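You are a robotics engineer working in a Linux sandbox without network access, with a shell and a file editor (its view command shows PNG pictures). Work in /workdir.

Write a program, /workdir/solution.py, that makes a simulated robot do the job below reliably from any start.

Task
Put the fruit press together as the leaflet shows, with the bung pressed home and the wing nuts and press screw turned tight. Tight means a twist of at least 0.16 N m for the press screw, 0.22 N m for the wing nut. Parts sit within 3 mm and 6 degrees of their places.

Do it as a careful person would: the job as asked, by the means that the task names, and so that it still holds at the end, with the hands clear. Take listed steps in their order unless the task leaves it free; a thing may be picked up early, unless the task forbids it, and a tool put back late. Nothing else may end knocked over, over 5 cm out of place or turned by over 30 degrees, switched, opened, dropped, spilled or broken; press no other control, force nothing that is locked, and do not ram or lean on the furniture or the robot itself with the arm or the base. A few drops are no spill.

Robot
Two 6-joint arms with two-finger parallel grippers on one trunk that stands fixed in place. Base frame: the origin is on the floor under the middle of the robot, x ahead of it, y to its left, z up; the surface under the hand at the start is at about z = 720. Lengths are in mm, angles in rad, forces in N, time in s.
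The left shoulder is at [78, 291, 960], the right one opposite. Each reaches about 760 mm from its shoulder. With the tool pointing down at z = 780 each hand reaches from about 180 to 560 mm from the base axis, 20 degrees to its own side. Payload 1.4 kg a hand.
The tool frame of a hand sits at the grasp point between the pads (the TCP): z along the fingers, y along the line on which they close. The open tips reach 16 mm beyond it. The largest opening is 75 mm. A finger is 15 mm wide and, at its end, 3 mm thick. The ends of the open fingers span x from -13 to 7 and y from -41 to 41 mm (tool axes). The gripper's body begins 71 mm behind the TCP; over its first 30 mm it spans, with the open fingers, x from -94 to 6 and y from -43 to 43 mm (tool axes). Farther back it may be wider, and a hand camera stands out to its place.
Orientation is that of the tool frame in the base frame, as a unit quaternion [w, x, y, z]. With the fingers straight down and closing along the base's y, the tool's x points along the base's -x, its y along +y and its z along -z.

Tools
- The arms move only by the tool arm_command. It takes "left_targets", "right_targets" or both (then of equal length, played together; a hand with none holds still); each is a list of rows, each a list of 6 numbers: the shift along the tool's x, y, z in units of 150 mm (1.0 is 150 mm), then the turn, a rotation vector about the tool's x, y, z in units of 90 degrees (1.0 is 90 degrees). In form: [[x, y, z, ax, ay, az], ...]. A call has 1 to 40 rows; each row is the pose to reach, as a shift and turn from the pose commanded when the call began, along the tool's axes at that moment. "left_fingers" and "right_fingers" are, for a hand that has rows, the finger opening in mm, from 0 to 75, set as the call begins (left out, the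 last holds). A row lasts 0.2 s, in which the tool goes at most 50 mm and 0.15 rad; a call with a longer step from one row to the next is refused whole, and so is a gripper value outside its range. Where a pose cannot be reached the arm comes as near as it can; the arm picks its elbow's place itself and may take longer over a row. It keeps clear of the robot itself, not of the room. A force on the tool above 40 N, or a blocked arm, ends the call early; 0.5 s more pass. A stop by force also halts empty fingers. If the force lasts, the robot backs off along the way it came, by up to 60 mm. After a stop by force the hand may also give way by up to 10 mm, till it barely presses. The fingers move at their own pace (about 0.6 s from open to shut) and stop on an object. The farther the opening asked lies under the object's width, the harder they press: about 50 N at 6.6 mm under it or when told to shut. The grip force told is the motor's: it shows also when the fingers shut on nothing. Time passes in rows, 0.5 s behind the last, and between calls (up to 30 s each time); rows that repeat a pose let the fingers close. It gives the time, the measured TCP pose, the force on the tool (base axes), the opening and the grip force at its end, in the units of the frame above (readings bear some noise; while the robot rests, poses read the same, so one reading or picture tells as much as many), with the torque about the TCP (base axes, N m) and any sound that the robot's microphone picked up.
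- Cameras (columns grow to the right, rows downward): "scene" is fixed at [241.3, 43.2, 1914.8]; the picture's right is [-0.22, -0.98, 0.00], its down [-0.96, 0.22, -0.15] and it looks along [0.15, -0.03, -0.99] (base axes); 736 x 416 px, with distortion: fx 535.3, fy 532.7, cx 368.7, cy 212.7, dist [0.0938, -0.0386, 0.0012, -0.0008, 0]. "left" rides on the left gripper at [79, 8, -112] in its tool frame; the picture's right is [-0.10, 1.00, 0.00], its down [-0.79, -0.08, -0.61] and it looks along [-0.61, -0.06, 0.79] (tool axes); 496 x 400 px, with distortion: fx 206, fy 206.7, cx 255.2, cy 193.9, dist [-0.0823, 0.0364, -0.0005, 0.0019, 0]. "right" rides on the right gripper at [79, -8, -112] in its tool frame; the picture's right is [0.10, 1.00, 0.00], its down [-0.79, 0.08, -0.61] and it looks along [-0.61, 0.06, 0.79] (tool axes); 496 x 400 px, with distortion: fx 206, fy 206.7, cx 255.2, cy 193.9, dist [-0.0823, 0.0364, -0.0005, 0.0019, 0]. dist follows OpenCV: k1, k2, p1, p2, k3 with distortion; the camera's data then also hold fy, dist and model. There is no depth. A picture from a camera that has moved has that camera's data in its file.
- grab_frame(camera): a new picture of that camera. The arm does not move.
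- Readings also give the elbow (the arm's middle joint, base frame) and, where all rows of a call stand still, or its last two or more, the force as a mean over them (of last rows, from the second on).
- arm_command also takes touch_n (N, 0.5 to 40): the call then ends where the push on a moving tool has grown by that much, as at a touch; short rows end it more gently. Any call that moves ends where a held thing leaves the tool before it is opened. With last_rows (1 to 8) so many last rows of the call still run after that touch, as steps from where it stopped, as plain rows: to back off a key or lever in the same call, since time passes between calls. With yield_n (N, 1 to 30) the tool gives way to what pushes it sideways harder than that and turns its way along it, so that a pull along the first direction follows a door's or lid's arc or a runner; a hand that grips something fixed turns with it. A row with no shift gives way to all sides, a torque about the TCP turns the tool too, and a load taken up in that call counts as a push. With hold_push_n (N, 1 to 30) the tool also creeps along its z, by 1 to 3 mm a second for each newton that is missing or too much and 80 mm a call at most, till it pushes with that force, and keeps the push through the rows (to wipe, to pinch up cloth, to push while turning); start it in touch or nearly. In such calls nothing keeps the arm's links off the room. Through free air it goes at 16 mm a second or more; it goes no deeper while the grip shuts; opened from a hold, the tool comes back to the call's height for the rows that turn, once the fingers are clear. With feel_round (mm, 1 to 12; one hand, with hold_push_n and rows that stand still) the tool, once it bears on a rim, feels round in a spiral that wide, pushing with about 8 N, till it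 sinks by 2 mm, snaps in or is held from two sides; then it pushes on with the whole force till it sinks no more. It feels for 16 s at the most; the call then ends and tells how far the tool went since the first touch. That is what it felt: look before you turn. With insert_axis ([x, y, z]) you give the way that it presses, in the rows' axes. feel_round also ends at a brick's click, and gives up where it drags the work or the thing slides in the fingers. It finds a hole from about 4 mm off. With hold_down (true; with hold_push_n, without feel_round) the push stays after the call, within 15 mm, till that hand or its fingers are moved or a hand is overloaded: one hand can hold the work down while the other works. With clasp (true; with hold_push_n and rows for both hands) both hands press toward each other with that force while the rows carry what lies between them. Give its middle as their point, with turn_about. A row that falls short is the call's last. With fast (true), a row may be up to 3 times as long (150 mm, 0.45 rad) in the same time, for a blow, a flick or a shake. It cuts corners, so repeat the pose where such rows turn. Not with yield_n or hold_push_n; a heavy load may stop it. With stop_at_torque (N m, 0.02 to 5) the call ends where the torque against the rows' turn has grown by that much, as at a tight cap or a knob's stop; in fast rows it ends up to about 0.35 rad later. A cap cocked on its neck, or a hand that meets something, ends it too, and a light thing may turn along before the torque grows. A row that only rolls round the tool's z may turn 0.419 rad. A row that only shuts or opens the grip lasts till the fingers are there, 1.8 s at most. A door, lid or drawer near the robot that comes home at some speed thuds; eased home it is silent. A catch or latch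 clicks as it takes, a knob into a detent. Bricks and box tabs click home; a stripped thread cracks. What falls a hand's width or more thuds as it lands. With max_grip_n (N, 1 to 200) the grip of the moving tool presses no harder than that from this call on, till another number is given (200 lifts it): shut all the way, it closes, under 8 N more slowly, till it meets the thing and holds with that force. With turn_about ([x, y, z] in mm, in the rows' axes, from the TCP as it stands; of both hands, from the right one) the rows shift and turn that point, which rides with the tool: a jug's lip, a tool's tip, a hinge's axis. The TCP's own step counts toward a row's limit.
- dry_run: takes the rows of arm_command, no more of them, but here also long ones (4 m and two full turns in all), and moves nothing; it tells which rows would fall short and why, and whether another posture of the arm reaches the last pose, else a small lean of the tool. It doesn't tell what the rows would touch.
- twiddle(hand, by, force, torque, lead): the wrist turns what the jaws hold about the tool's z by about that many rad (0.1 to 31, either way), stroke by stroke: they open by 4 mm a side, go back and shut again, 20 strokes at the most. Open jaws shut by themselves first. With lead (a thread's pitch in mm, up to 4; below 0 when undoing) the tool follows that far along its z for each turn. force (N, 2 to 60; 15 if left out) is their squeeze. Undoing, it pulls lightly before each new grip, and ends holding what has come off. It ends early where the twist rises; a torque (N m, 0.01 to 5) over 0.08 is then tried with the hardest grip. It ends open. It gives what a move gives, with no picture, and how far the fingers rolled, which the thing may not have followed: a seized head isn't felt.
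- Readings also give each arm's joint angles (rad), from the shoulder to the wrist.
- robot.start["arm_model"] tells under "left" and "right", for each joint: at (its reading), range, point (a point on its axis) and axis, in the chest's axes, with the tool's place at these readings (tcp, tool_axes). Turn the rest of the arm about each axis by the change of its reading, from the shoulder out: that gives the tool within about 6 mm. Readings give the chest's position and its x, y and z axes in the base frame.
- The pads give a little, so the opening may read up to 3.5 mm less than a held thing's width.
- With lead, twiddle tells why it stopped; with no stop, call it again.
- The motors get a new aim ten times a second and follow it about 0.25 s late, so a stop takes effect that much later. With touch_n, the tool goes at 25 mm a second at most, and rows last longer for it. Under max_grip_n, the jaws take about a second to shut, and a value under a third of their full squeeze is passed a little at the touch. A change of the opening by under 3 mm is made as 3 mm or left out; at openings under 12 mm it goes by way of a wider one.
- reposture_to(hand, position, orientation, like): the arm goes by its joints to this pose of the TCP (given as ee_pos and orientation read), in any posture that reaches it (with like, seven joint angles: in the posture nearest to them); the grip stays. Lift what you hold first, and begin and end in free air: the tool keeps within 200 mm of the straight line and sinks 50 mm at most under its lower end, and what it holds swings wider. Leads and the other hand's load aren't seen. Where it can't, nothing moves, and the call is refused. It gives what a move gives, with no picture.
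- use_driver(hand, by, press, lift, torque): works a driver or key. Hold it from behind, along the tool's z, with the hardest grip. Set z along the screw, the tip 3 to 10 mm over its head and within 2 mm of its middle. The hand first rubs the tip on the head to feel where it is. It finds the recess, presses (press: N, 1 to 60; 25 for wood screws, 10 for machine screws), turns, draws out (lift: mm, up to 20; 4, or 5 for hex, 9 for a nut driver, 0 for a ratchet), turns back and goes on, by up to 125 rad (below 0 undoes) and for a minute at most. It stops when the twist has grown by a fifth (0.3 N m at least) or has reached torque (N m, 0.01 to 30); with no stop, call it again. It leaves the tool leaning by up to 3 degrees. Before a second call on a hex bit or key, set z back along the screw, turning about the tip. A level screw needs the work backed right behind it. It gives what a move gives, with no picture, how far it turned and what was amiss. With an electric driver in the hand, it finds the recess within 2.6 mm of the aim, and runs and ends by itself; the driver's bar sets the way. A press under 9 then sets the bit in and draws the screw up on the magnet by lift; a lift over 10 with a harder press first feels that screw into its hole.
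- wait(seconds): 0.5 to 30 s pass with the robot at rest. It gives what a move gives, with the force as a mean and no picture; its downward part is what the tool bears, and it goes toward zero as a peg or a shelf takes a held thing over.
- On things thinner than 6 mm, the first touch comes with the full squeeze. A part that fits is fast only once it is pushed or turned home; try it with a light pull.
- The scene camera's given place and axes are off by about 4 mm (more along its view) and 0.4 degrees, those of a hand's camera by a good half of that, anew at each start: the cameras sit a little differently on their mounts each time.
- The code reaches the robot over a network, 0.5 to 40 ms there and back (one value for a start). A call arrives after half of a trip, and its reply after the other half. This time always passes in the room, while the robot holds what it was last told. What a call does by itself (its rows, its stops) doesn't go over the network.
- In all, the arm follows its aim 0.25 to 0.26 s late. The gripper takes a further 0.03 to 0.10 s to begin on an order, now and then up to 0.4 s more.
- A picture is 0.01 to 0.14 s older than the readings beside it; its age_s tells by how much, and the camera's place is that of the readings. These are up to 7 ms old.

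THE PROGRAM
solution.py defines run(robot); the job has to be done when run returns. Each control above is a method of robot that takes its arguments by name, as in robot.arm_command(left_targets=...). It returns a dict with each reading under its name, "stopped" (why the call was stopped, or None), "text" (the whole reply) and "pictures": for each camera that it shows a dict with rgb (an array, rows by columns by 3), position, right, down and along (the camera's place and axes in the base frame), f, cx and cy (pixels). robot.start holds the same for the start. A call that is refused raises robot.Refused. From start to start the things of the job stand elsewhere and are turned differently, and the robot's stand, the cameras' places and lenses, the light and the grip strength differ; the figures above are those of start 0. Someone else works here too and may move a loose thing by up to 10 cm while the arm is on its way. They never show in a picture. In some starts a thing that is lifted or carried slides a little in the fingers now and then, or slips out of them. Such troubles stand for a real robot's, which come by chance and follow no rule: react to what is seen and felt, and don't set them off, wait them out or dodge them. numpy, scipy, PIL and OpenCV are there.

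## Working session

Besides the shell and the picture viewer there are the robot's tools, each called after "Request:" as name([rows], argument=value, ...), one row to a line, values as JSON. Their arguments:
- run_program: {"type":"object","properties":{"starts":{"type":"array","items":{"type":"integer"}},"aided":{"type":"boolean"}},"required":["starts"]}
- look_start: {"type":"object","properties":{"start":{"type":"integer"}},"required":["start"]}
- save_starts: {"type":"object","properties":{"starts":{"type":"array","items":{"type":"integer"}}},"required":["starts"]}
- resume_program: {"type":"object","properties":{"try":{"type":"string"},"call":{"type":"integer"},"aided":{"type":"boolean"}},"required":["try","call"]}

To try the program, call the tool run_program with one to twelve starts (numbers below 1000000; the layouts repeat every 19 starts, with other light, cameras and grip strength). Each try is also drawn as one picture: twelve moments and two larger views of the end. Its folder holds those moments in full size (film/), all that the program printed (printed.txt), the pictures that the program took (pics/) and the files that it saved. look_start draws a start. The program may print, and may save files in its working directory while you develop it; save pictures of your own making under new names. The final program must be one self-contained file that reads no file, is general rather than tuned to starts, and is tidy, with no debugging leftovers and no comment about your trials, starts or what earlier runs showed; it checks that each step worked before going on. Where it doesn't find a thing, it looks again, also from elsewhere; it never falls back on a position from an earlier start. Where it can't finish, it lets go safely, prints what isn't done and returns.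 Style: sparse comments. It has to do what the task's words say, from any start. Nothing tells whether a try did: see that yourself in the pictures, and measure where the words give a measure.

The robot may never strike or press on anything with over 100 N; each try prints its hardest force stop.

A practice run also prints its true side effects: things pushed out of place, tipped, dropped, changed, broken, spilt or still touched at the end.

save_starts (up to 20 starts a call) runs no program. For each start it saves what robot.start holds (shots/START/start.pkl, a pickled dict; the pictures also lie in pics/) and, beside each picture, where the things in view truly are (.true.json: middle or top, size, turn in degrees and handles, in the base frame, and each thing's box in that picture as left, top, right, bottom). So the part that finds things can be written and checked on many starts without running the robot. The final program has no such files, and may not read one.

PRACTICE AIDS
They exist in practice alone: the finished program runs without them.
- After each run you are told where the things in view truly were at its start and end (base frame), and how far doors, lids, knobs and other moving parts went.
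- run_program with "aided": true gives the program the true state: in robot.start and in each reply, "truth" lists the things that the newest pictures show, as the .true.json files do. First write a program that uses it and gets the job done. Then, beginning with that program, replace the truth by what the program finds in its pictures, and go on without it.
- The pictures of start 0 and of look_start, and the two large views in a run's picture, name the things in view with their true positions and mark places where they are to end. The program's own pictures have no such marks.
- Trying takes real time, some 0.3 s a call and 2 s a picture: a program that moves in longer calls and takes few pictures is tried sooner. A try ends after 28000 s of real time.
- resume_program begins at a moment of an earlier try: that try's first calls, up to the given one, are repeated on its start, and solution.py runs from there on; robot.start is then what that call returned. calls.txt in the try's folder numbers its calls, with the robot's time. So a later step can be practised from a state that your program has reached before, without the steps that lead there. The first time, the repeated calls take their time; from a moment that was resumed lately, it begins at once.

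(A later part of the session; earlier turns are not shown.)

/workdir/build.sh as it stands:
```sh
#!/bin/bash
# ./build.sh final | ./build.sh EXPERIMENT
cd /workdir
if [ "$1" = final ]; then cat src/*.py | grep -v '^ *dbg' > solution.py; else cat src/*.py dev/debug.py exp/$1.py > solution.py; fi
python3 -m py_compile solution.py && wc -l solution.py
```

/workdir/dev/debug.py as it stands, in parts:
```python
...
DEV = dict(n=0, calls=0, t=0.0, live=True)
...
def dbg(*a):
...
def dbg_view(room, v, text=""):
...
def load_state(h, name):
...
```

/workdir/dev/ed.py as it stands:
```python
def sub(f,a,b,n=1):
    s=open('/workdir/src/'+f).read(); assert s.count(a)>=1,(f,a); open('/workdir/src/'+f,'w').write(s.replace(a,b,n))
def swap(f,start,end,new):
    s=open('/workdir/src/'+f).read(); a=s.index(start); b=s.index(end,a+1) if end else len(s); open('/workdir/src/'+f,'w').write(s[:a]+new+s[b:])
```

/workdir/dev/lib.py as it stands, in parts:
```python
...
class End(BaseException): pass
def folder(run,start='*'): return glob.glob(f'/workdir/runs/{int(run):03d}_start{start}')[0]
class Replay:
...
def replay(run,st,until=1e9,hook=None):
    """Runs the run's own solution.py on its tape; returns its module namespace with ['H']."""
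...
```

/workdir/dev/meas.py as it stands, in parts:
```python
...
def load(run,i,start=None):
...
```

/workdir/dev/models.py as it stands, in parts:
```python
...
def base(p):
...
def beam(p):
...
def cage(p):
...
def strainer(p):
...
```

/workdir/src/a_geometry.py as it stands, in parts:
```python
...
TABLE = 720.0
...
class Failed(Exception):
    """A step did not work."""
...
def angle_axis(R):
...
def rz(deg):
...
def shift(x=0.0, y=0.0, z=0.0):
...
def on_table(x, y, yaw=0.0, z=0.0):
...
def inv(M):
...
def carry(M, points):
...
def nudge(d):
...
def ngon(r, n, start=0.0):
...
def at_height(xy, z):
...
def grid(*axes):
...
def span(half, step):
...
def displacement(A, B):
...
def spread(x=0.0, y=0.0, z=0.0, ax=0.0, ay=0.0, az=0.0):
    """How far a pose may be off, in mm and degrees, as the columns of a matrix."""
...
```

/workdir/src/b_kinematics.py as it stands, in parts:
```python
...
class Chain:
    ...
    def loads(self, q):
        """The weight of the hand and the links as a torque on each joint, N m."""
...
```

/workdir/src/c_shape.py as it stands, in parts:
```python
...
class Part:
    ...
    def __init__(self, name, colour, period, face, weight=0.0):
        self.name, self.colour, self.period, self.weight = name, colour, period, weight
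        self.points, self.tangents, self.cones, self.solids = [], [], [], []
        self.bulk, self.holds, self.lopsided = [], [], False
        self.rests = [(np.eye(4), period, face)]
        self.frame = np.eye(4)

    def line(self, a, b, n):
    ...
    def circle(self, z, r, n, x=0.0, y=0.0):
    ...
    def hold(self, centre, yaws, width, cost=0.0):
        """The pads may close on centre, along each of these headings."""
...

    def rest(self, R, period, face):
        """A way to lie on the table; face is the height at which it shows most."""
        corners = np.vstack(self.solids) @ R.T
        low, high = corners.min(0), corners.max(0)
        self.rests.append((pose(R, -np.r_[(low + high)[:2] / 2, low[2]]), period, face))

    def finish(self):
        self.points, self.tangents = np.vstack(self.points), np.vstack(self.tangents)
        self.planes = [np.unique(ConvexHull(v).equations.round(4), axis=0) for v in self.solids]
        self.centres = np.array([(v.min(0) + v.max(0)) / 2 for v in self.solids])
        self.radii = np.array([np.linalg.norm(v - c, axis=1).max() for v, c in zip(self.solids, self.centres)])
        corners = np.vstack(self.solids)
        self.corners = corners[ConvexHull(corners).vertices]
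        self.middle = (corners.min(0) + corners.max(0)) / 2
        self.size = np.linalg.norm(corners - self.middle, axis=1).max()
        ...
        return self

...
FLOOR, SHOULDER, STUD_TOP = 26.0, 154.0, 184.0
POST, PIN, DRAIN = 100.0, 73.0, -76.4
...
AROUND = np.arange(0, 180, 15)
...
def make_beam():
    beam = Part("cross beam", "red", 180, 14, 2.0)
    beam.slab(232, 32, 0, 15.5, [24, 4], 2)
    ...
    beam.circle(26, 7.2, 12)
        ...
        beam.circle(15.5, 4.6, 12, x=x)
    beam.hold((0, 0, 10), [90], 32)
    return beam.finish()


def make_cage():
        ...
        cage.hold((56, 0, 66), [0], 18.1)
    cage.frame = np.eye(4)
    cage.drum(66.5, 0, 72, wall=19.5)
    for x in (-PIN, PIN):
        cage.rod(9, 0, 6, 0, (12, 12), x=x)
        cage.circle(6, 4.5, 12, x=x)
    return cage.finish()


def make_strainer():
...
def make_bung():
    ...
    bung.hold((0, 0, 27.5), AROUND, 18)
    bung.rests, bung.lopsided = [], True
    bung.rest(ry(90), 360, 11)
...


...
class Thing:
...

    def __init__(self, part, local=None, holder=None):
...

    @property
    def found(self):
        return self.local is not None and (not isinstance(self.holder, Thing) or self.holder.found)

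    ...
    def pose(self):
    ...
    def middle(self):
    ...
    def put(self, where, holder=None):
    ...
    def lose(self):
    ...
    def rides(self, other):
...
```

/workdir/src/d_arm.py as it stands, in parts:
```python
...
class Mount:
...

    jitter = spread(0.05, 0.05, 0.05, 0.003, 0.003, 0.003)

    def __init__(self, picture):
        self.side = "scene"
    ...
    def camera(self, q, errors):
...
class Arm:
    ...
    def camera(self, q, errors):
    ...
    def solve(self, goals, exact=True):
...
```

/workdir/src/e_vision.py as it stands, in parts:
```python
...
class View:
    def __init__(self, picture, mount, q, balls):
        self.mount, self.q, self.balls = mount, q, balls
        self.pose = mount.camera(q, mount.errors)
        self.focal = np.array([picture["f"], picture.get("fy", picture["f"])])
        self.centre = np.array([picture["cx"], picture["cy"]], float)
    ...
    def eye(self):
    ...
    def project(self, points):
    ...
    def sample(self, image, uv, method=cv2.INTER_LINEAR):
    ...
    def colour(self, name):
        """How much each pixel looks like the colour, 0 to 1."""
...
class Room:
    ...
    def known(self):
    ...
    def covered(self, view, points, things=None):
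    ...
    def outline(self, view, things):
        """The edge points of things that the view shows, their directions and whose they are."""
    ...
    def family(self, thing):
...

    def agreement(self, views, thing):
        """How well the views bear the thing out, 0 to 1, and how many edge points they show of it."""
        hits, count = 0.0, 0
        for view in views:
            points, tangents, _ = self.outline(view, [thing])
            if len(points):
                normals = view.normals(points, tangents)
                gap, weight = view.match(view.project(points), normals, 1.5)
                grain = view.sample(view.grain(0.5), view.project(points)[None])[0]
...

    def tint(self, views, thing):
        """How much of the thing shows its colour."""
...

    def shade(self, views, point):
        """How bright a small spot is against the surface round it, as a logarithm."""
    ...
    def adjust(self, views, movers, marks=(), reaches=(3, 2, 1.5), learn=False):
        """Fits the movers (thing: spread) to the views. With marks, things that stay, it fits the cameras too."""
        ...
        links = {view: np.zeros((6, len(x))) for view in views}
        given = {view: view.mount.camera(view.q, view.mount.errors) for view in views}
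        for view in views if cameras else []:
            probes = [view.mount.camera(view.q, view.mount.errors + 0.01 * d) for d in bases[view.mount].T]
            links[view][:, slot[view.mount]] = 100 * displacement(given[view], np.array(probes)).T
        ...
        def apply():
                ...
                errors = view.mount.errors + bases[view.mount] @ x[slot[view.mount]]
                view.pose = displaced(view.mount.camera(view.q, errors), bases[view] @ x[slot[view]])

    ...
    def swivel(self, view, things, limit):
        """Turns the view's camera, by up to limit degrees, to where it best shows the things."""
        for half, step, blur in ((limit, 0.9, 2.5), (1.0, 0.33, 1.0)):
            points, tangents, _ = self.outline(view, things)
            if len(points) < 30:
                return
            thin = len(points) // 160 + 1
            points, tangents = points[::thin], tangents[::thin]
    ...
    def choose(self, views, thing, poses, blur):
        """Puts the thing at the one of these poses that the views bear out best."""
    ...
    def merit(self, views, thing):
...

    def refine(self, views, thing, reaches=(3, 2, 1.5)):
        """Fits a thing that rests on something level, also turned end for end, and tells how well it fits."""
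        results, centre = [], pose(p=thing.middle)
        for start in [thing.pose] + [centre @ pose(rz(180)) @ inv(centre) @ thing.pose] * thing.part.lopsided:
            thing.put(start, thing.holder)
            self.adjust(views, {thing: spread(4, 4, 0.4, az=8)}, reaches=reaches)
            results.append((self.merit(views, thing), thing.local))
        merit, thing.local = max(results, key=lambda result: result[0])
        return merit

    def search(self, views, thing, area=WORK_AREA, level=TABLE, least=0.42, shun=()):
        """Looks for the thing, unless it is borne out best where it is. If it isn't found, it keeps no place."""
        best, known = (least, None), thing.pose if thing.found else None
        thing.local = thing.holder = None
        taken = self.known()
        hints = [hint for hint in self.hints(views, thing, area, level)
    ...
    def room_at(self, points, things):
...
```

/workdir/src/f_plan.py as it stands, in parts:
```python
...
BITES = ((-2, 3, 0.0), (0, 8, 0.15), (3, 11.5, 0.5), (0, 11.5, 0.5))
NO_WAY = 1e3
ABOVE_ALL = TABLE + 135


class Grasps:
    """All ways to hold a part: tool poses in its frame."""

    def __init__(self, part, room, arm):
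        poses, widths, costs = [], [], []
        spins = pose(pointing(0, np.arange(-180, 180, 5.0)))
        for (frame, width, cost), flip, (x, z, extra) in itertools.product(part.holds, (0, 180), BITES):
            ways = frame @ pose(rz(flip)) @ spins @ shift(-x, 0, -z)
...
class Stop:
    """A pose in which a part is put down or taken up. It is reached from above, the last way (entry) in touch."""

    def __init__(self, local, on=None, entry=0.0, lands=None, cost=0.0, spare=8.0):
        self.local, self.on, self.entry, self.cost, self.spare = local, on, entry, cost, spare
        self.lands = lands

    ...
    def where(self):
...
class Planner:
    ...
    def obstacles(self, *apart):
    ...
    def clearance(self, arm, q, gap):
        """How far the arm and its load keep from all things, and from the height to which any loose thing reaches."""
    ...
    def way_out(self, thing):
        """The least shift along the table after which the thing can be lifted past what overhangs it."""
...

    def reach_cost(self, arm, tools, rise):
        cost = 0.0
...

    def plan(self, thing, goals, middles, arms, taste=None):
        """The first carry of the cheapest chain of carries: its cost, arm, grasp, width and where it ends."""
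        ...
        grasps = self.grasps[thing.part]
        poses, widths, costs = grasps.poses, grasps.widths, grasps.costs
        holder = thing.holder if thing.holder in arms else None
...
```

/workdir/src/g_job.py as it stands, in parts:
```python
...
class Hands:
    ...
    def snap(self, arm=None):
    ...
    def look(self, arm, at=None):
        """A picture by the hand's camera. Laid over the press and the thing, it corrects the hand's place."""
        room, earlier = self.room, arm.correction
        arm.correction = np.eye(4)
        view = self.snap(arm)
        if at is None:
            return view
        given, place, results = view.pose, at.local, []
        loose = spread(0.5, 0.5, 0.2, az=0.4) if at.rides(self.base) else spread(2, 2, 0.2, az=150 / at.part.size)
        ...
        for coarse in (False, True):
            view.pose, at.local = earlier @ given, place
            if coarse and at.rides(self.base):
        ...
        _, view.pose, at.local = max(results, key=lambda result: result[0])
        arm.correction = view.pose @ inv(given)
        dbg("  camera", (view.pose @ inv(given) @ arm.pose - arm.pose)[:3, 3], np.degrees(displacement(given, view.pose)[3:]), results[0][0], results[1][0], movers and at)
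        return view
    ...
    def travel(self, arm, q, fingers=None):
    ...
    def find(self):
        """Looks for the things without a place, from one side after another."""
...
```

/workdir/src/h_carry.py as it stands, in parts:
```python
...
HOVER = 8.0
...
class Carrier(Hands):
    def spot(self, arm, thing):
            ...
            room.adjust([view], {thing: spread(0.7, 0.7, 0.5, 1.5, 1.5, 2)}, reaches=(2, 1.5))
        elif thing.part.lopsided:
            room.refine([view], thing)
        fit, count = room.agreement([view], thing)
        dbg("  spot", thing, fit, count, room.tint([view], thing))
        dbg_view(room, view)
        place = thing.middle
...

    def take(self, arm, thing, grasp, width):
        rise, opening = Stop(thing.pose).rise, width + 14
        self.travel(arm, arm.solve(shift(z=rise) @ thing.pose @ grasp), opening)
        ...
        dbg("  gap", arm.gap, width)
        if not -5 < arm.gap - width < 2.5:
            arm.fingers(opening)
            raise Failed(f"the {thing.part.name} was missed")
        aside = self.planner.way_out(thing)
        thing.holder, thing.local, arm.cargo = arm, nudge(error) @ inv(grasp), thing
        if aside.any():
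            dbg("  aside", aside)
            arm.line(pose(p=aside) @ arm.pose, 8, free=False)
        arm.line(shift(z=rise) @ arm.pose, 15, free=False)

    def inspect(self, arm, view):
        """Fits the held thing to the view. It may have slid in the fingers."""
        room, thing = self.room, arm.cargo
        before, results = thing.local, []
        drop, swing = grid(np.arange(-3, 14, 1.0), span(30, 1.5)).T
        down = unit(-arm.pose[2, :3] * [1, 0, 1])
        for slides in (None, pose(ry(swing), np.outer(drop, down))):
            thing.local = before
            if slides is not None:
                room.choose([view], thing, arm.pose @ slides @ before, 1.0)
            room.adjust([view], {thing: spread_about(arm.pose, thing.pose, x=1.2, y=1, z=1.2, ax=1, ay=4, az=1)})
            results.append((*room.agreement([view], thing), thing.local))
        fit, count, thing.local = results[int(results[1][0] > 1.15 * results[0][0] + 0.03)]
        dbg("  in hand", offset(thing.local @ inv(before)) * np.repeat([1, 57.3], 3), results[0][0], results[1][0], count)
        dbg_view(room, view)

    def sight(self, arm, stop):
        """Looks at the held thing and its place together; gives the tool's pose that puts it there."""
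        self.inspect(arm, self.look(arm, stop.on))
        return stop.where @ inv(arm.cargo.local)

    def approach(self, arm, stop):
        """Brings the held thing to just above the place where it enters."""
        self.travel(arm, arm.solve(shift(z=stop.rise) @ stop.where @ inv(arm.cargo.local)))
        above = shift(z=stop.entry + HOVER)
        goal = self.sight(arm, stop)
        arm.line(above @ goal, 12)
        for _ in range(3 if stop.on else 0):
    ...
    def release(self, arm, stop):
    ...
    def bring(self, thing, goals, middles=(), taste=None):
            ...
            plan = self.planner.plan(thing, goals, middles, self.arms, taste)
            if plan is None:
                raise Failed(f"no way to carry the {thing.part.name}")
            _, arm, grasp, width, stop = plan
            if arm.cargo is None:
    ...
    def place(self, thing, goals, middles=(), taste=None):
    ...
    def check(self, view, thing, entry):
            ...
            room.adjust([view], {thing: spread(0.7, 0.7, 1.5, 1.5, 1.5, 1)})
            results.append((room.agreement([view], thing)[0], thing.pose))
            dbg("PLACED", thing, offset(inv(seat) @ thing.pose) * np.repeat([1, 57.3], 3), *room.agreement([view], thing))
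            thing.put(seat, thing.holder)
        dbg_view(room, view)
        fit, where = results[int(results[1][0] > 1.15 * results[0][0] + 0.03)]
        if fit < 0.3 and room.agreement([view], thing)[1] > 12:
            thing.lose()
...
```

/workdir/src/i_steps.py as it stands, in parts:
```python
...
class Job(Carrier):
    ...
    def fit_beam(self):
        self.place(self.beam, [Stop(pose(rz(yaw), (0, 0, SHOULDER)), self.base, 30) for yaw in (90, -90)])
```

```bash
cd /workdir; W=200 ./L 22 3 'SURVEY' 'SAVE fit_cage' | grep -vE '  try|camera|weigh' | cut -d' ' -f1,3- | head -60; echo; W=175 ./L 22 6 'SAVE fit_ram' | grep -vE '  try' | cut -d' ' -f1,3- | head -70
```

```text
25/11 SURVEY base[495.2 112.6 720.4 yaw 0.1 slant 0.0] rack[540.6 -142.8 720.0 yaw 0.0 slant 0.0] basket cage[523.3 388.7 719.8 yaw 72.6 slant 0.0] cross beam[311.3 63.9 720.1 yaw 83.3 slant 0.0] p
 left [ 1.33  0.16 -0.76  0.12 -0.77 -0.37  0.05  0.04  0.3   1.61 -1.11 -0.26  0.05  2.88  0.01  0.01  0.02]
 right [ 8.1   1.35 -1.84  0.21 -0.73  0.4   0.07  0.05  1.74  0.91  1.1   0.67  1.11 -1.62 -0.02  0.04  0.03]
25/11 plan strainer disc 3.01 carries 1 left tilts (hd -45 tilt 10) (hd -45 tilt 10) width 34 to [495.2 112.6 746.4 yaw 0.1 slant 0.0]
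27/12   spot strainer disc[330.4 466.7 720.0 yaw 0.0 slant 0.0] 0.92 95 0.82
29/13   spot strainer disc[331.2 467.1 720.0 yaw 0.0 slant 0.0] 0.84 89 0.77
32/13   at grasp [ 0.46  0.09 -0.58]
33/13   gap 32.80 34
36/14   in hand [-0.38  0.08  0.18 -0.05  0.25  0.01] 0.74 0.74 76
38/15   in hand [ 0.31  0.07  0.44 -0.31 -0.32  0.06] 0.68 0.69 76
38/15   off [-0.85 -1.81 -0.77]
39/15   settled [ 0.28  0.62 -0.18]
40/15   lower 12.18 [  0.81  -1.31 -10.77] [-2.8  2.   0.6]
41/15   lower -2 [-0.3  -0.36  0.93] [-3.   1.2  3. ]
45/16 PLACED strainer disc[495.4 112.8 745.1 yaw 0.1 slant 0.5] [ 0.24  0.19 -1.36  0.45  0.11 -0.  ] 0.72 91
45/16 PLACED strainer disc[494.7 113.1 751.4 yaw 0.1 slant 1.3] [-0.46  0.49  4.99 -0.63 -1.1  -0.  ] 0.21 90
46/16 SAVE fit_strainer
46/16 plan basket cage 2.00 carries 1 left tilts (hd 28 tilt 35) (hd 45 tilt 35) width 18.10 to [495.2 112.6 746.4 yaw 90.1 slant 0.0]
48/17   spot basket cage[522.8 388.0 719.8 yaw 72.3 slant 0.0] 0.69 202 0.61
50/18   spot basket cage[522.7 388.4 719.8 yaw 72.5 slant 0.0] 0.60 274 0.48
51/18   at grasp [0.22 0.23 0.14]
52/18   gap 17.00 18.10
55/19   in hand [ 0.06  0.05  0.5   0.19  0.04 -0.11] 0.34 0.33 243
57/20   in hand [-0.11 -0.23  0.32  0.28 -0.01  0.06] 0.38 0.38 245
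57/20   off [-0.76  1.45  0.23]
61/20   settled [-0.51  0.25  0.38]
62/20   lower 13.62 [ -0.35   0.52 -13.15] [ 0.1 -0.3 -1.5]
63/20   lower -2 [-0.91  0.98 -1.58] [-1.3 -0.5  1.6]
67/21 PLACED basket cage[495.4 112.7 746.7 yaw 90.3 slant 0.3] [ 0.1  -0.22  0.22 -0.09 -0.27  0.25] 0.35 273
67/21 PLACED basket cage[495.1 112.7 751.4 yaw 90.2 slant 0.2] [0.02 0.05 4.92 0.15 0.01 0.1 ] 0.18 275
68/21 SAVE fit_cage

92/26 SAVE fit_ram
92/26 plan cross beam 3.20 carries 1 right tilts (hd 104 tilt 40) (hd 90 tilt 40) width 32 to [493.3 11.1 874.8 yaw 90.1 slant 0.0]
95/27   camera [-0.29 -0.27 -1.32] [-0.14  0.13  0.02] 62.91 64.05 cross beam[321.6 -6.9 720.1 yaw 104.8 slant 0.0]
95/27   spot cross beam[321.6 -6.9 720.1 yaw 104.8 slant 0.0] 0.60 78 0.48
97/28   camera [-0.71 -1.71 -2.89] [-0.33 -0.04  0.06] 59.18 85.78 cross beam[320.3 -9.5 720.2 yaw 104.6 slant 0.0]
97/28   spot cross beam[320.3 -9.5 720.2 yaw 104.6 slant 0.0] 0.65 94 0.55
99/28   at grasp [-0.64 -0.07 -0.79]
100/28   gap 31.60 32
102/28   weigh cross beam 3.04 short [ 0.28  0.11 -1.08 -0.43 -0.31  0.23] sag [-0.04  0.    0.09 -0.12  0.   -0.02]
103/29   camera [-0.19 -0.25 -0.13] [-0.01  0.01 -0.  ] 1.71 1.71 {}
103/29   in hand [-0.54  0.69 -0.15 -0.1  -2.86 -0.1 ] 0.39 0.57 96
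105/30   camera [-0.12 -0.41 -0.17] [-0.01  0.01 -0.  ] 1.52 1.52 {}
105/30   in hand [-0.27 -0.21 -0.08  0.26  0.06 -0.14] 0.59 0.60 97
105/30   off [-0.94 -1.79 -3.71]
109/30   settled [ 0.87 -0.4   0.27]
110/30   lower 23.73 [  0.48  -1.27 -36.9 ] [3.5 2.4 1.7]
111/30   wiggle [ -1.48  -1.87 -37.72] [2.6 1.7 1.3]
112/30   wiggle [ -0.33  -1.31 -36.7 ] [-0.8  0.  -1.6]
113/30   wiggle [ -0.38  -1.3  -36.92] [ 0.4 -0.3 -1.7]
114/30   wiggle [  0.91  -0.66 -36.66] [ 0.8 -0.9 -1.1]
115/30   wiggle [ -0.15  -0.43 -36.63] [ 4.  -0.3 -0.3]
116/30   wiggle [ -0.35  -0.14 -37.75] [4.8 2.  2.4]
117/30   wiggle [ -0.67   0.27 -37.05] [5.7 1.4 1.5]
118/30   wiggle [ -0.34   0.32 -36.68] [-2.9 -1.8 -2.7]
118/30 FAILED the cross beam doesn't go in
118/30 plan cross beam 2.25 carries 1 right tilts (hd 90 tilt 38) (hd 90 tilt 37) width 33.60 to [493.3 11.1 874.8 yaw 90.1 slant 0.0]
119/30   weigh cross beam 2.54 short [-0.01 -0.42 -0.13  0.11 -0.36 -0.37] sag [ 0.02  0.22 -0.38 -0.26  0.03 -0.06]
120/31   camera [-0.01  0.23  0.07] [0.01 0.   0.  ] 2.99 2.99 {}
120/31   in hand [ 1.2   0.16 -1.22 -0.43 -1.29  0.36] 0.59 0.71 95
121/31   weigh cross beam 2.85 short [ 0.07 -1.01  2.16 -1.08  0.2   0.42] sag [ 0.02  0.07 -0.38 -0.2  -0.08 -0.17]
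122/32   camera [-0.13  0.72  0.02] [0.02 0.02 0.01] 8.95 8.95 {}
122/32   in hand [-0.17  0.26 -0.14 -0.03 -0.49  0.07] 0.71 0.74 94
122/32   off [-1.89 -1.73 -1.75]
126/32   settled [-0.25 -0.05 -2.08]
127/32   lower 26.08 [ -0.56  -0.48 -37.58] [4.3 1.6 2.5]
128/32   wiggle [ -0.46  -0.45 -38.26] [ 2.8  1.7 -0.9]
129/32   wiggle [  0.17  -0.14 -37.16] [-2.4 -0.7 -2.4]
130/32   wiggle [  0.1   -0.31 -37.25] [ 1.  -0.1 -1.9]
131/32   wiggle [  0.12  -0.6  -38.38] [-0.1  0.3 -2. ]
132/32   wiggle [  0.69  -0.26 -38.61] [ 1.7  0.5 -1. ]
133/32   wiggle [  1.11   0.29 -37.74] [ 2.3  0.5 -0.9]
134/32   wiggle [ -0.82  -0.87 -38.56] [ 0.9  0.  -0.5]
135/32   wiggle [ -0.39  -0.56 -38.55] [-0.4 -0.1 -2. ]
135/32 FAILED the cross beam doesn't go in
135/32 plan cross beam 2.48 carries 1 right tilts (hd 90 tilt 36) (hd 90 tilt 36) width 33.60 to [493.3 11.1 874.8 yaw 90.1 slant 0.0]
136/32   weigh cross beam 2.54 short [-0.07  0.29 -1.58  0.14 -0.53  0.18] sag [ 0.02 -0.22  0.31 -0.04  0.19 -0.12]
137/33   camera [ 0.53 -0.24 -0.03] [-0.01 -0.03 -0.  ] 3.29 3.29 {}
137/33   in hand [ 0.53 -0.05 -0.29  0.15 -0.99 -0.25] 0.69 0.79 93
139/34   camera [ 0.1  -0.19 -0.38] [-0.01  0.01  0.  ] 4.67 4.67 {}
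139/34   in hand [ 0.05 -0.06 -0.19  0.24 -0.61  0.12] 0.77 0.77 91
139/34   off [ 0.64  1.04 -2.06]
140/34   weigh cross beam 2.24 short [ 0.   -0.79  1.58 -0.4   0.24  0.21] sag [ 0.01  0.02 -0.05 -0.02 -0.03 -0.07]
143/34   settled [-0.84  0.06 -2.33]
144/34   lower 26.33 [ -2.07  -1.42 -37.63] [4.5 1.3 2. ]
145/34   wiggle [ -1.9   -1.24 -37.53] [4.8 3.7 1.8]
146/34   wiggle [ -0.87  -0.89 -37.48] [ 1.6 -0.2 -0.7]
147/34   wiggle [  0.43  -0.04 -37.1 ] [-0.5 -0.2 -1.6]
148/34   wiggle [  1.57   0.13 -37.  ] [4.8 0.8 3.3]
149/34   wiggle [  0.24  -0.88 -38.04] [ 0.  -0.9 -2.3]
150/34   wiggle [  1.24  -0.73 -38.31] [2.8 0.3 0.7]
151/34   wiggle [  0.82  -0.64 -37.61] [ 1.1 -0.7 -1.4]
152/34   wiggle [  0.61  -0.35 -37.28] [-1.4 -1.9 -2.7]
152/34 FAILED the cross beam doesn't go in
152/34 FAILED no way to carry the cross beam
152/34 FAILED no way to carry the cross beam
152/34 FAILED no way to carry the cross beam
152/34 FAILED no way to carry the cross beam
```

```bash
cd /workdir; python3 dev/ov.py 22 6 2 1.3 28 29 30 34; cp tmp/a.png tmp/b.png; python3 dev/ov.py 22 3 2 1.3 17 18 19 21
```

```text
(no output)
```

View /workdir/tmp/b.png

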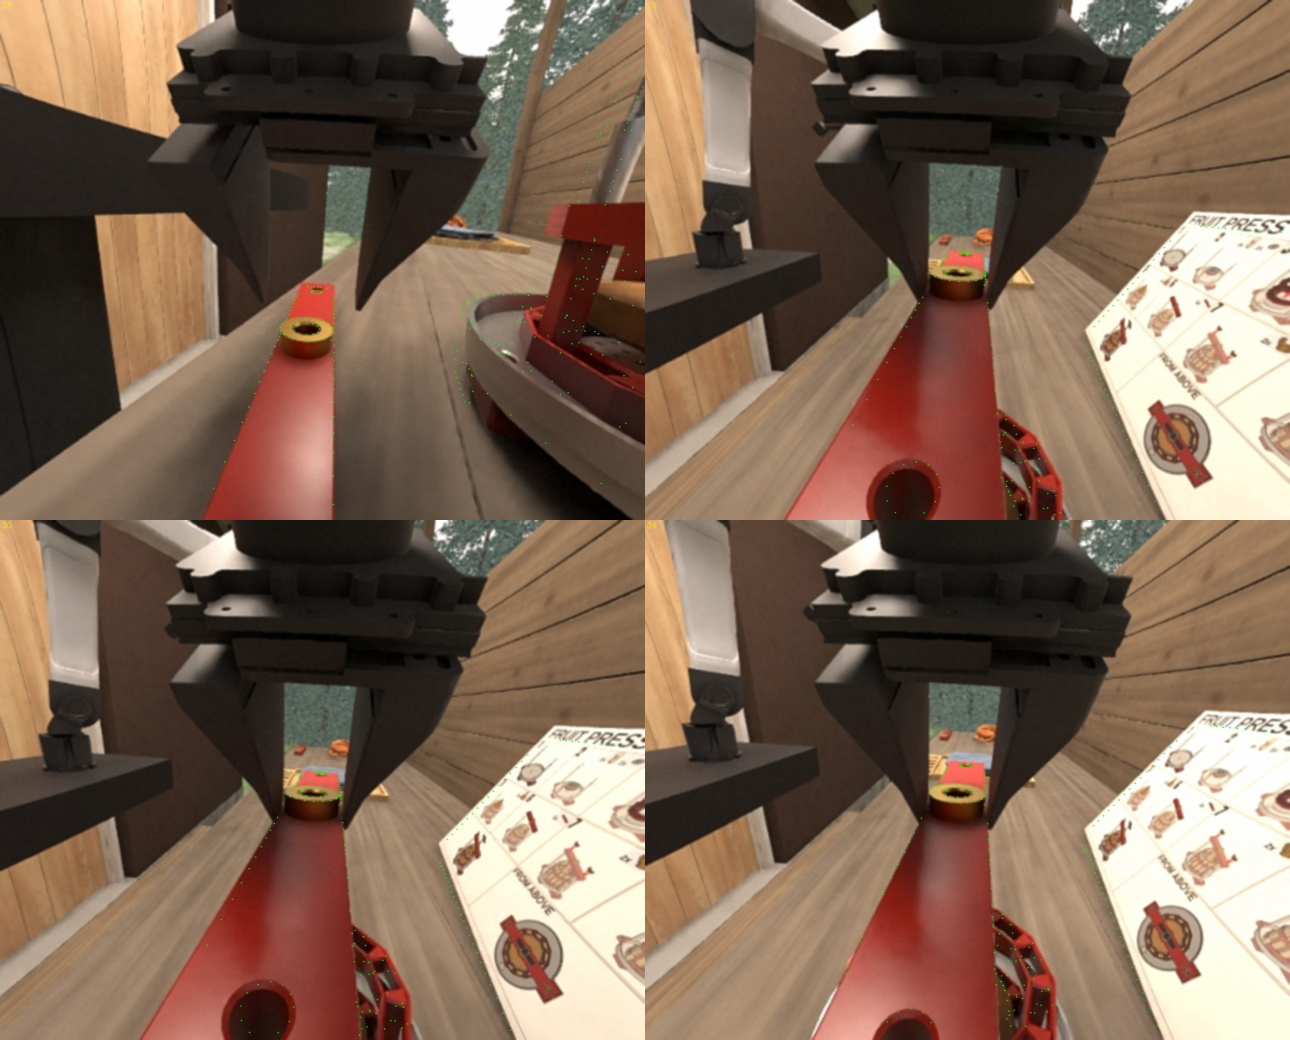

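View /workdir/tmp/a.png

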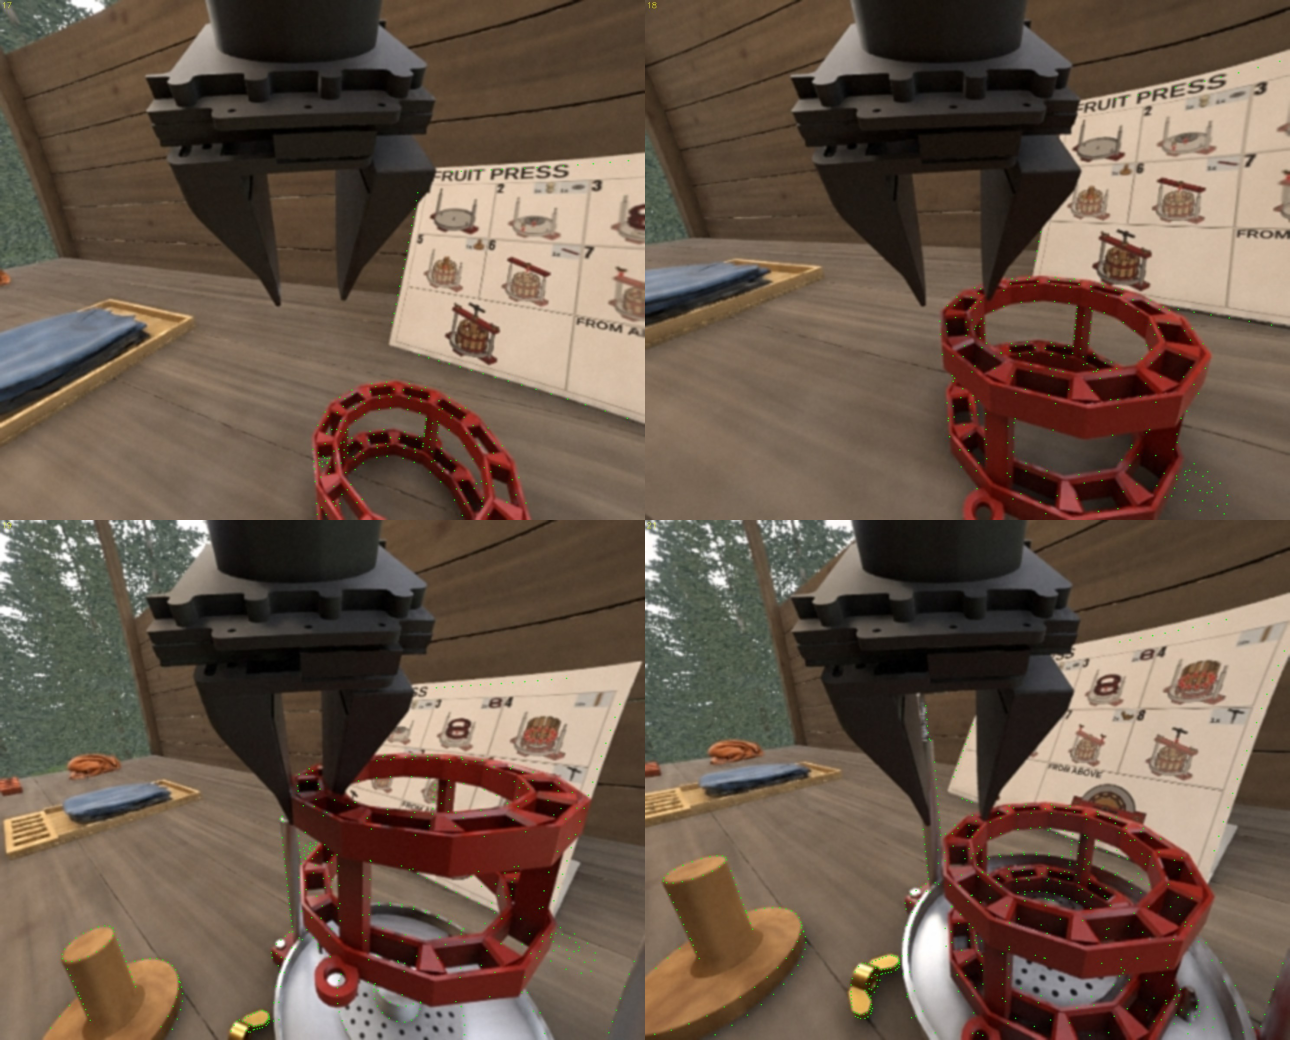

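```bash
cd /workdir; cat > /tmp/e.py <<'E'
from ed import *
sub('c_shape.py','self.bulk, self.holds, self.lopsided = [], [], False','self.bulk, self.holds, self.alike = [], [], []')
sub('c_shape.py','bung.rests, bung.lopsided = [], True','bung.rests, bung.alike = [], [180]')
sub('c_shape.py','''    cage.frame = np.eye(4)
''','''    cage.frame, cage.alike = np.eye(4), [30, 60, 90, 120, 150]
''')
swap('e_vision.py','    def refine(self','    def search(self','''    def refine(self, views, thing, reaches=(3, 2, 1.5)):
        """Fits a thing that rests on something level, also in the turns that look alike, and tells how well it fits."""
        self.adjust(views, {thing: spread(4, 4, 0.4, az=8)}, reaches=reaches)
        first, centre, results = thing.pose, pose(p=thing.middle), []
        for yaw in [0] + thing.part.alike:
            if yaw:
                thing.put(centre @ pose(rz(yaw)) @ inv(centre) @ first, thing.holder)
                self.adjust(views, {thing: spread(4, 4, 0.4, az=8)}, reaches=reaches)
            fit, count = self.agreement(views, thing)
            results.append(((fit - 0.3) * count, thing.local))
        dbg("  alike", np.array([result[0] for result in results])) if thing.part.alike else None
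        thing.local = max(results, key=lambda result: result[0])[1]
        return self.merit(views, thing)

''')
sub('h_carry.py','elif thing.part.lopsided:','elif thing.part.alike:')
E
PYTHONPATH=dev python3 /tmp/e.py
cat > dev/t1.py <<'E'
from lib import *
# cage yaw discrimination in the spot pictures
for run,st in [(22,0),(22,1),(22,3),(22,4),(22,5),(22,6),(21,2),(21,12)]:
    out=[]
    def hook(G,room,v):
        H=G.get('H')
        if H and H.cage.holder is None and H.strainer.holder is H.base and H.strainer.found and len(out)<3:
            c=H.cage; first=c.pose; sc=[]
            for yaw in range(0,180,30):
                c.put(first@pose(rz(yaw))); room.adjust([v],{c:spread(4,4,.4,az=8)}); f,n=room.agreement([v],c); sc.append((f-.3)*n)
            c.put(first); out.append(sc); print(st,DEV['n'],np.round(sc))
            if len(out)==3: raise End('ok')
    replay(run,st,70,hook)
E
cd dev; time python3 t1.py 2>&1 | grep -v 'replay end'
```

```text
0 16 [11.  5. -1.  7.  1.  2.]
0 17 [58. 47. 45. 58. 52. 47.]
0 18 [68. 23. 21. 54. 32. 30.]
1 16 [-0. -0. -0. -0. -0. -0.]
1 17 [85. 71. 67. 74. 68. 70.]
1 18 [66. 40. 32. 55. 32. 33.]
3 16 [-0. -0. -0. -0. -0. -0.]
3 17 [78. 56. 59. 83. 60. 60.]
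3 18 [82. 55. 51. 88. 61. 59.]
4 16 [-0. -0. -0. -0. -0. -0.]
4 17 [65. 48. 48. 65. 45. 49.]
4 18 [70. 49. 41. 63. 42. 51.]
5 17 [-0. -0. -0. -0. -0. -0.]
5 18 [56. 37. 38. 54. 37. 39.]
5 19 [49. 22. 20. 38. 15. 25.]
6 16 [-0. -0. -0. -0. -0. -0.]
6 17 [111.  90.  87. 103.  89.  91.]
6 18 [111.  83.  72.  99.  78.  73.]
2 16 [-0. -0. -0. -0. -0. -0.]
2 17 [87. 64. 61. 84. 67. 63.]
2 18 [97. 54. 52. 84. 62. 55.]
12 20 [-0. -0. -0. -0. -0. -0.]
12 21 [76. 57. 62. 71. 56. 61.]
12 22 [68. 45. 50. 63. 40. 42.]
real	2m5.338s
user	2m3.335s
sys	0m3.905s
```

```bash
cd /workdir; cat > /tmp/e.py <<'E'
from ed import *
sub('c_shape.py','self.bulk, self.holds, self.alike = [], [], []','self.bulk, self.holds, self.alike, self.telltale = [], [], [], np.zeros((0, 3))')
sub('c_shape.py','''        cage.circle(6, 4.5, 12, x=x)
''','''        cage.circle(6, 4.5, 12, x=x)
    lug = at_height(ngon(6.8, 12)[[-3, -2, -1, 0, 1, 2, 3]] + [PIN, 0], 6.5)
    cage.telltale = np.r_[lug, lug * [-1, -1, 1]]
''')
swap('e_vision.py','    def tint(self','    def shade(self','''    def hues(self, views, thing, spots, screens):
        """For each spot of the thing that the screens leave in sight, how much it has the thing's colour."""
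        values, spots = [], carry(thing.pose, spots)
        for view in views if len(spots) else []:
            shown = spots[~self.covered(view, spots, screens)]
            if len(shown):
                values += list(view.sample(view.colour(thing.part.colour), view.project(shown)[None])[0])
        return np.array(values)

    def tint(self, views, thing):
        values = self.hues(views, thing, thing.part.spots, [other for other in self.known() if other is not thing])
        return values.sum() / (len(values) + 1)

''')
sub('e_vision.py','''            results.append(((fit - 0.3) * count, thing.local))
''','''            signs = self.hues(views, thing, thing.part.telltale, self.known()) - 0.3
            results.append(((fit - 0.3) * count + 8 * signs.sum() + 2 * (not yaw), thing.local))
''')
E
PYTHONPATH=dev python3 /tmp/e.py
cat > dev/snaps.py <<'E'
# snaps.py RUN START : pickles (view, state) for every dbg_view of a run -> tmp/vRUN_START.pkl
from lib import *
run,st=sys.argv[1:3]; until=int(sys.argv[3]) if len(sys.argv)>3 else 1e9
out=[]
def hook(G,room,v):
    th=room.things; ref=lambda x: None if x is None else x.side if isinstance(x,G['Arm']) else th.index(x)
    out.append(dict(n=DEV['n'],side=v.mount.side,view={k:a for k,a in vars(v).items() if k not in('mount','maps','root','rgb')},rgb=v.rgb.astype(np.float16),
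        things=[(t.local,ref(t.holder)) for t in th],arms=[{k:(ref(a_) if k=='cargo' else a_) for k,a_ in vars(a).items() if k not in('robot','chain')} for a in room.arms]))
    out[-1]=pickle.loads(pickle.dumps(out[-1]))
replay(run,st,until,hook); pickle.dump(out,open(f'/workdir/tmp/v{run}_{st}.pkl','wb'))
E
cat >> dev/lib.py <<'E'
def job(run,st,name=None):
    h=Job(Replay(run,st))
    if name: load_state(h,name if '/' in name else folder(run,st)+'/'+name+'.pkl')
    return h
def snaps(run,st):
    """Yields (n, job, view) with the state as it was at each dbg_view."""
    f=f'/workdir/tmp/v{run}_{st}.pkl'
    if not os.path.exists(f): os.system(f'cd /workdir/dev; python3 snaps.py {run} {st} >/dev/null')
    h=job(run,st); th=h.room.things; ref=lambda x: None if x is None else getattr(h,x) if isinstance(x,str) else th[x]
    for s in pickle.load(open(f,'rb')):
        for t,(l,o) in zip(th,s['things']): t.local,t.holder=l,ref(o)
        for a,d in zip(h.arms,s['arms']): vars(a).update(d); a.cargo=ref(a.cargo)
        v=View.__new__(View); vars(v).update(s['view']); v.mount=getattr(h,s['side']); v.maps={}; v.rgb=s['rgb'].astype(np.float32); v.root=np.sqrt(v.rgb+10); v.n=s['n']
        yield s['n'],h,v
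E
cat > dev/t1.py <<'E'
from lib import *
for run,st in [(22,0),(22,1),(22,3),(22,4),(22,5),(22,6)]:
    for n,h,v in snaps(run,st):
        if h.cage.holder is None and h.strainer.holder is h.base: print(st,n,end=' '); h.room.refine([v],h.cage)
E
cd dev; (for s in 0 1 3; do python3 snaps.py 22 $s; done >/dev/null & for s in 4 5 6; do python3 snaps.py 22 $s; done > /dev/null; wait); time python3 t1.py
```

```text
0 16 0/0 0   alike [ 13.28   4.76 -15.75  -8.73  -3.85 -13.55]
0 17 0/0 0   alike [70.   31.88 49.89 52.54 48.19 35.1 ]
0 18 0/0 0   alike [70.66  2.66  6.2  44.83 29.48 29.55]
1 16 0/0 0   alike [2. 0. 0. 0. 0. 0.]
1 17 0/0 0   alike [97.26 67.35 61.64 61.28 56.84 68.23]
1 18 0/0 0   alike [59.   37.26  9.51 33.01  6.85 17.92]
3 16 0/0 0   alike [2. 0. 0. 0. 0. 0.]
3 17 0/0 0   alike [77.82 39.33 48.86 92.73 52.17 47.41]
3 18 0/0 0   alike [67.1  31.49 34.22 92.9  56.18 51.13]
4 16 0/0 0   alike [2. 0. 0. 0. 0. 0.]
4 17 0/0 0   alike [83.96 35.81 56.61 55.75 53.   42.49]
4 18 0/0 0   alike [71.1  49.35 25.82 35.04 24.83 46.55]
5 17 0/0 0   alike [2. 0. 0. 0. 0. 0.]
5 18 0/0 0   alike [64.15 27.3  38.44 45.51 45.47 35.75]
5 19 0/0 0   alike [56.8  21.97 16.2  10.36 -1.85 27.15]
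6 16 0/0 0   alike [2. 0. 0. 0. 0. 0.]
6 17 0/0 0   alike [123.    87.28  80.31  91.26  77.57 101.02]
6 18 0/0 0   alike [133.54  81.56  52.41  72.25  66.83  58.72]
real	0m2.802s
user	0m2.726s
sys	0m0.076s
```

```bash
cd /workdir; cat > /tmp/e.py <<'E'
from ed import *
# rough holds
sub('c_shape.py','self.bulk, self.holds, self.alike, self.telltale = [], [], [], np.zeros((0, 3))','self.bulk, self.holds, self.pinches = [], [], []\n        self.alike, self.telltale = [], np.zeros((0, 3))')
swap('c_shape.py','    def rest(self','    def finish','''    def rest(self, R, period, face):
        """A way to lie on the table; face is the height at which it shows most. Lying so, it can be pinched any way."""
        corners = np.vstack(self.solids) @ R.T
        low, high = corners.min(0), corners.max(0)
        self.rests.append((pose(R, -np.r_[(low + high)[:2] / 2, low[2]]), period, face))
        for spin in rz(AROUND):
            low, high = (corners @ spin).min(0), (corners @ spin).max(0)
            if high[1] - low[1] < 50:
                self.pinches.append((pose(R.T @ spin) @ pose(p=(low + high) / 2), high[1] - low[1], 0.0))

''')
sub('c_shape.py','''    beam.hold((0, 0, 10), [90], 32)
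''','''    beam.hold((0, 0, 10), [90], 32)
    beam.pinches = [(shift(x, 0, 10), 32, abs(x) / 50) for x in (-85, -65, -45, -25, 25, 45, 65, 85)]
''')
sub('c_shape.py','"red", 180, 14, 2.0)','"red", 180, 14, 2.6)')
sub('f_plan.py','''    def __init__(self, part, room, arm):
        poses''','''    def __init__(self, part, holds, room, arm):
        poses''')
sub('f_plan.py','itertools.product(part.holds, (0, 180), BITES)','itertools.product(holds, (0, 180), BITES)')
swap('f_plan.py','    def plan(self','        poses, widths, costs = grasps','''    def plan(self, thing, goals, middles, arms, taste=None, rough=False):
        """The first carry of the cheapest chain of carries: its cost, arm, grasp, width and where it ends."""
        part = thing.part
        if (part, rough) not in self.grasps:
            self.grasps[part, rough] = Grasps(part, part.holds + part.pinches * rough, self.room, arms[0])
        grasps = self.grasps[part, rough]
''')
sub('f_plan.py','    def reach_cost(','''    def roomier(self, thing):
        """A place close by with more room, to which the thing can be slid."""
        points, others = carry(thing.pose, thing.part.points), self.obstacles(thing)
        least, options = min(self.room.room_at(points, others) - 1, 3), []
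        for direction in at_height(ngon(1, 12), 0):
            for distance in range(5, 41, 5):
                room = self.room.room_at(points + distance * direction, others)
                if room < least or thing.middle[0] + distance * direction[0] < NEAR_EDGE:
                    break
                options.append((min(room, 25) - 0.1 * distance, distance * direction))
        return [Stop(pose(p=way) @ thing.pose) for _, way in sorted(options, key=lambda option: -option[0])[:2]]

    def free_places(self, thing, arms):
        """Places on the open table where the thing can lie as it lies now, or else on its side."""
        spots = at_height(grid(np.arange(NEAR_EDGE + 30, 520, 20), np.arange(-330, 431, 20)), TABLE + 20)
        balls = np.c_[spots, np.zeros(len(spots))][:, None]
        rooms = self.room.clearance(balls, self.obstacles(thing), 110, floor=False) - thing.part.size
        reaches = np.array([np.abs(np.linalg.norm((spots - arm.chain.shoulder)[:, :2], axis=1) - 340) for arm in arms])
        rest, period, _ = thing.part.rests[-1]
        best = {np.argmax(np.where(rooms > 30, rooms - 0.3 * reach, -NO_WAY)) for reach in (*reaches, reaches.max(0))}
        return [Stop(on_table(*spots[k, :2], yaw) @ rest, spare=12) for k in best for yaw in np.arange(0, period or 1, 30)]

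    def reach_cost(''')
sub('f_plan.py','ABOVE_ALL = TABLE + 135\n','ABOVE_ALL = TABLE + 135\nNEAR_EDGE = 300.0\n')
swap('h_carry.py','    def take(self','        rise, opening','''    def grip(self, arm, thing, grasp, width, tolerance=5):
''')
sub('h_carry.py','if not -5 < arm.gap - width < 2.5:','if arm.gap < 3 or not -tolerance < arm.gap - width < 2.5:')
swap('h_carry.py','        aside = self.planner.way_out','    def inspect','''        thing.holder, thing.local, arm.cargo = arm, nudge(error) @ inv(grasp), thing

    def take(self, arm, thing, grasp, width, tolerance=5):
        aside, rise = self.planner.way_out(thing), Stop(thing.pose).rise
        self.grip(arm, thing, grasp, width, tolerance)
        if aside.any():
            dbg("  aside", aside)
            arm.line(pose(p=aside) @ arm.pose, 8, free=False)
        arm.line(shift(z=rise) @ arm.pose, 15, free=False)

    def shove(self, thing):
        """Takes a thing that can't be taken properly by any hold to a better place."""
        small = thing.part.size < 30
        stops = self.planner.free_places(thing, self.arms) if small else self.planner.roomier(thing)
        plan = stops and self.planner.plan(thing, stops, (), self.arms, rough=True)
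        if not plan:
            raise Failed(f"no way to take the {thing.part.name}")
        _, arm, grasp, width, stop = plan
        if small:
            self.take(arm, thing, grasp, width, width)
            self.travel(arm, arm.solve(shift(z=stop.rise) @ stop.where @ inv(thing.local)))
        else:
            self.grip(arm, thing, grasp, width)
        arm.line(stop.where @ inv(thing.local), 10, free=False)
        self.release(arm, stop)
        thing.lose()
        self.find()

''')
sub('h_carry.py','''            if plan is None:
                raise Failed(f"no way to carry the {thing.part.name}")
''','''            if plan is None and thing.holder is None:
                self.shove(thing)
                continue
            if plan is None:
                raise Failed(f"no way to carry the {thing.part.name}")
''')
# prior centred on the last correction
sub('e_vision.py','''        self.mount, self.q, self.balls = mount, q, balls
        self.pose = mount.camera(q, mount.errors)
''','''        self.mount, self.q, self.balls, self.correction = mount, q, balls, mount.correction
        self.pose = self.camera(mount.errors)
''')
sub('e_vision.py','''    @property
    def eye(self):''','''    def camera(self, errors):
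        return self.correction @ self.mount.camera(self.q, errors)

    @property
    def eye(self):''')
sub('e_vision.py','view.mount.camera(view.q, view.mount.errors) for view','view.camera(view.mount.errors) for view')
sub('e_vision.py','view.mount.camera(view.q, view.mount.errors + 0.01 * d)','view.camera(view.mount.errors + 0.01 * d)')
sub('e_vision.py','view.mount.camera(view.q, errors), bases','view.camera(errors), bases')
sub('d_arm.py','''    jitter = spread(0.05, 0.05, 0.05, 0.003, 0.003, 0.003)
''','''    jitter = spread(0.05, 0.05, 0.05, 0.003, 0.003, 0.003)
    correction = np.eye(4)
''')
sub('g_job.py','''        room, earlier = self.room, arm.correction
        arm.correction = np.eye(4)
        view = self.snap(arm)
''','''        room, view = self.room, self.snap(arm)
''')
sub('g_job.py','view.pose, at.local = earlier @ given, place','view.pose, at.local = given, place')
sub('g_job.py','arm.correction = view.pose @ inv(given)','arm.correction = view.pose @ inv(given) @ arm.correction')
sub('g_job.py','''(view.pose @ inv(given) @ arm.pose - arm.pose)[:3, 3], np.degrees(displacement(given, view.pose)[3:])''','''(arm.pose - inv(arm.correction) @ arm.pose)[:3, 3], np.degrees(angle_axis(arm.correction[:3, :3]))''')
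# a look past the held thing
sub('f_plan.py','''lands=None, cost=0.0, spare=8.0):
        self.local, self.on, self.entry, self.cost, self.spare = local, on, entry, cost, spare
        self.lands = lands''','''lands=None, cost=0.0, spare=8.0, peek=None):
        self.local, self.on, self.entry, self.cost, self.spare = local, on, entry, cost, spare
        self.lands, self.peek = lands, peek''')
sub('h_carry.py','''        self.travel(arm, arm.solve(shift(z=stop.rise) @ stop.where @ inv(arm.cargo.local)))
        above = shift(z=stop.entry + HOVER)
        goal = self.sight(arm, stop)
''','''        top, above = shift(z=stop.rise) @ stop.where @ inv(arm.cargo.local), shift(z=stop.entry + HOVER)
        self.travel(arm, arm.solve(top if stop.peek is None else pose(p=stop.peek) @ top))
        goal = self.sight(arm, stop)
        if stop.peek is not None:
            arm.line(shift(z=stop.rise) @ goal, 12)
''')
sub('i_steps.py','''        self.place(self.beam, [Stop(pose(rz(yaw), (0, 0, SHOULDER)), self.base, 30) for yaw in (90, -90)])''','''        seats = [inv(self.cage.pose) @ self.base.pose @ pose(rz(yaw), (0, 0, SHOULDER)) for yaw in (90, -90)]
        self.place(self.beam, [Stop(seat, self.cage, 30, peek=(-45, 0, 0)) for seat in seats])''')
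sub('h_carry.py','''            results.append((room.agreement([view], thing)[0], thing.pose))
''','''            fit, count = room.agreement([view], thing)
            results.append((fit, count, thing.pose))
''')
sub('h_carry.py','''        fit, where = results[int(results[1][0] > 1.15 * results[0][0] + 0.03)]
        if fit < 0.3 and room.agreement([view], thing)[1] > 12:''','''        fit, count, where = results[int(results[1][0] > 1.15 * results[0][0] + 3 / (results[0][1] + 1))]
        if fit < 0.3 and count > 15:''')
E
PYTHONPATH=dev python3 /tmp/e.py; grep -n "correction" src/*.py | cut -c1-170
```

```text
src/d_arm.py:41:    correction = np.eye(4)
src/d_arm.py:72:        self.correction = np.eye(4)
src/d_arm.py:109:        return self.correction @ self.stand(self.errors) @ self.chain.fk(q + self.bend(q, self.errors))
src/d_arm.py:112:        links = self.chain.ik(inv(self.correction @ self.stand(self.errors)) @ goals)
src/e_vision.py:24:        self.mount, self.q, self.balls, self.correction = mount, q, balls, mount.correction
src/e_vision.py:35:        return self.correction @ self.mount.camera(self.q, errors)
src/g_job.py:59:        arm.correction = view.pose @ inv(given) @ arm.correction
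src/g_job.py:60:        dbg("  camera", (arm.pose - inv(arm.correction) @ arm.pose)[:3, 3], np.degrees(angle_axis(arm.correction[:3, :3])), results[0][0], results[1][0], 
src/g_job.py:75:        arm.correction = np.eye(4)
```

```bash
cd /workdir; cat > /tmp/e.py <<'E'
from ed import *
swap('g_job.py','        given, place, results = view.pose','        dbg("  camera"','''        given, place, before, results = view.pose, at.local, at.pose, []
        seated = at.rides(self.base)
        loose = spread(0.7, 0.7, 0.2, az=0.6) if seated else spread(2, 2, 0.2, az=150 / at.part.size)
        movers = {} if at is self.base else {at: loose}
        press = room.family(self.base)
        shown = list(dict.fromkeys(press + room.family(at)))
        for coarse in (False, True):
            view.pose, at.local = given, place
            if coarse and seated:
                room.swivel(view, shown, 1.5)
            elif coarse:
                room.choose([view], at, pose(p=grid(span(5, 1), span(5, 1), span(2, 1))) @ before, 1.0)
                level = shift(z=before[2, 3] - at.pose[2, 3])
                view.pose = level @ view.pose
                at.put(level @ at.pose, at.holder)
            room.adjust([view], movers, press, reaches=(3.5, 2.5, 1.5))
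            results.append((np.prod(room.agreement([view], *shown)), view.pose, at.local))
        _, view.pose, at.local = max(results, key=lambda result: result[0])
        if seated:
            view.pose, at.local = before @ inv(at.pose) @ view.pose, place
        arm.correction = view.pose @ inv(given) @ arm.correction
''')
sub('e_vision.py','''    def agreement(self, views, thing):
        """How well the views bear the thing out, 0 to 1, and how many edge points they show of it."""''','''    def agreement(self, views, *things):
        """How well the views bear the things out, 0 to 1, and how many edge points they show of them."""''')
sub('e_vision.py','''            points, tangents, _ = self.outline(view, [thing])
            if len(points):
                normals = view.normals(points, tangents)
                gap, weight''','''            points, tangents, _ = self.outline(view, things)
            if len(points):
                normals = view.normals(points, tangents)
                gap, weight''')
swap('i_steps.py','        seats = [inv(self.cage.pose)',None,'''        self.place(self.beam, [Stop(pose(rz(yaw), (0, 0, SHOULDER)), self.base, 30, peek=(-45, 0, 0)) for yaw in (90, -90)])
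''')
E
PYTHONPATH=dev python3 /tmp/e.py; ./build.sh e2
```

```text
2026 solution.py
```

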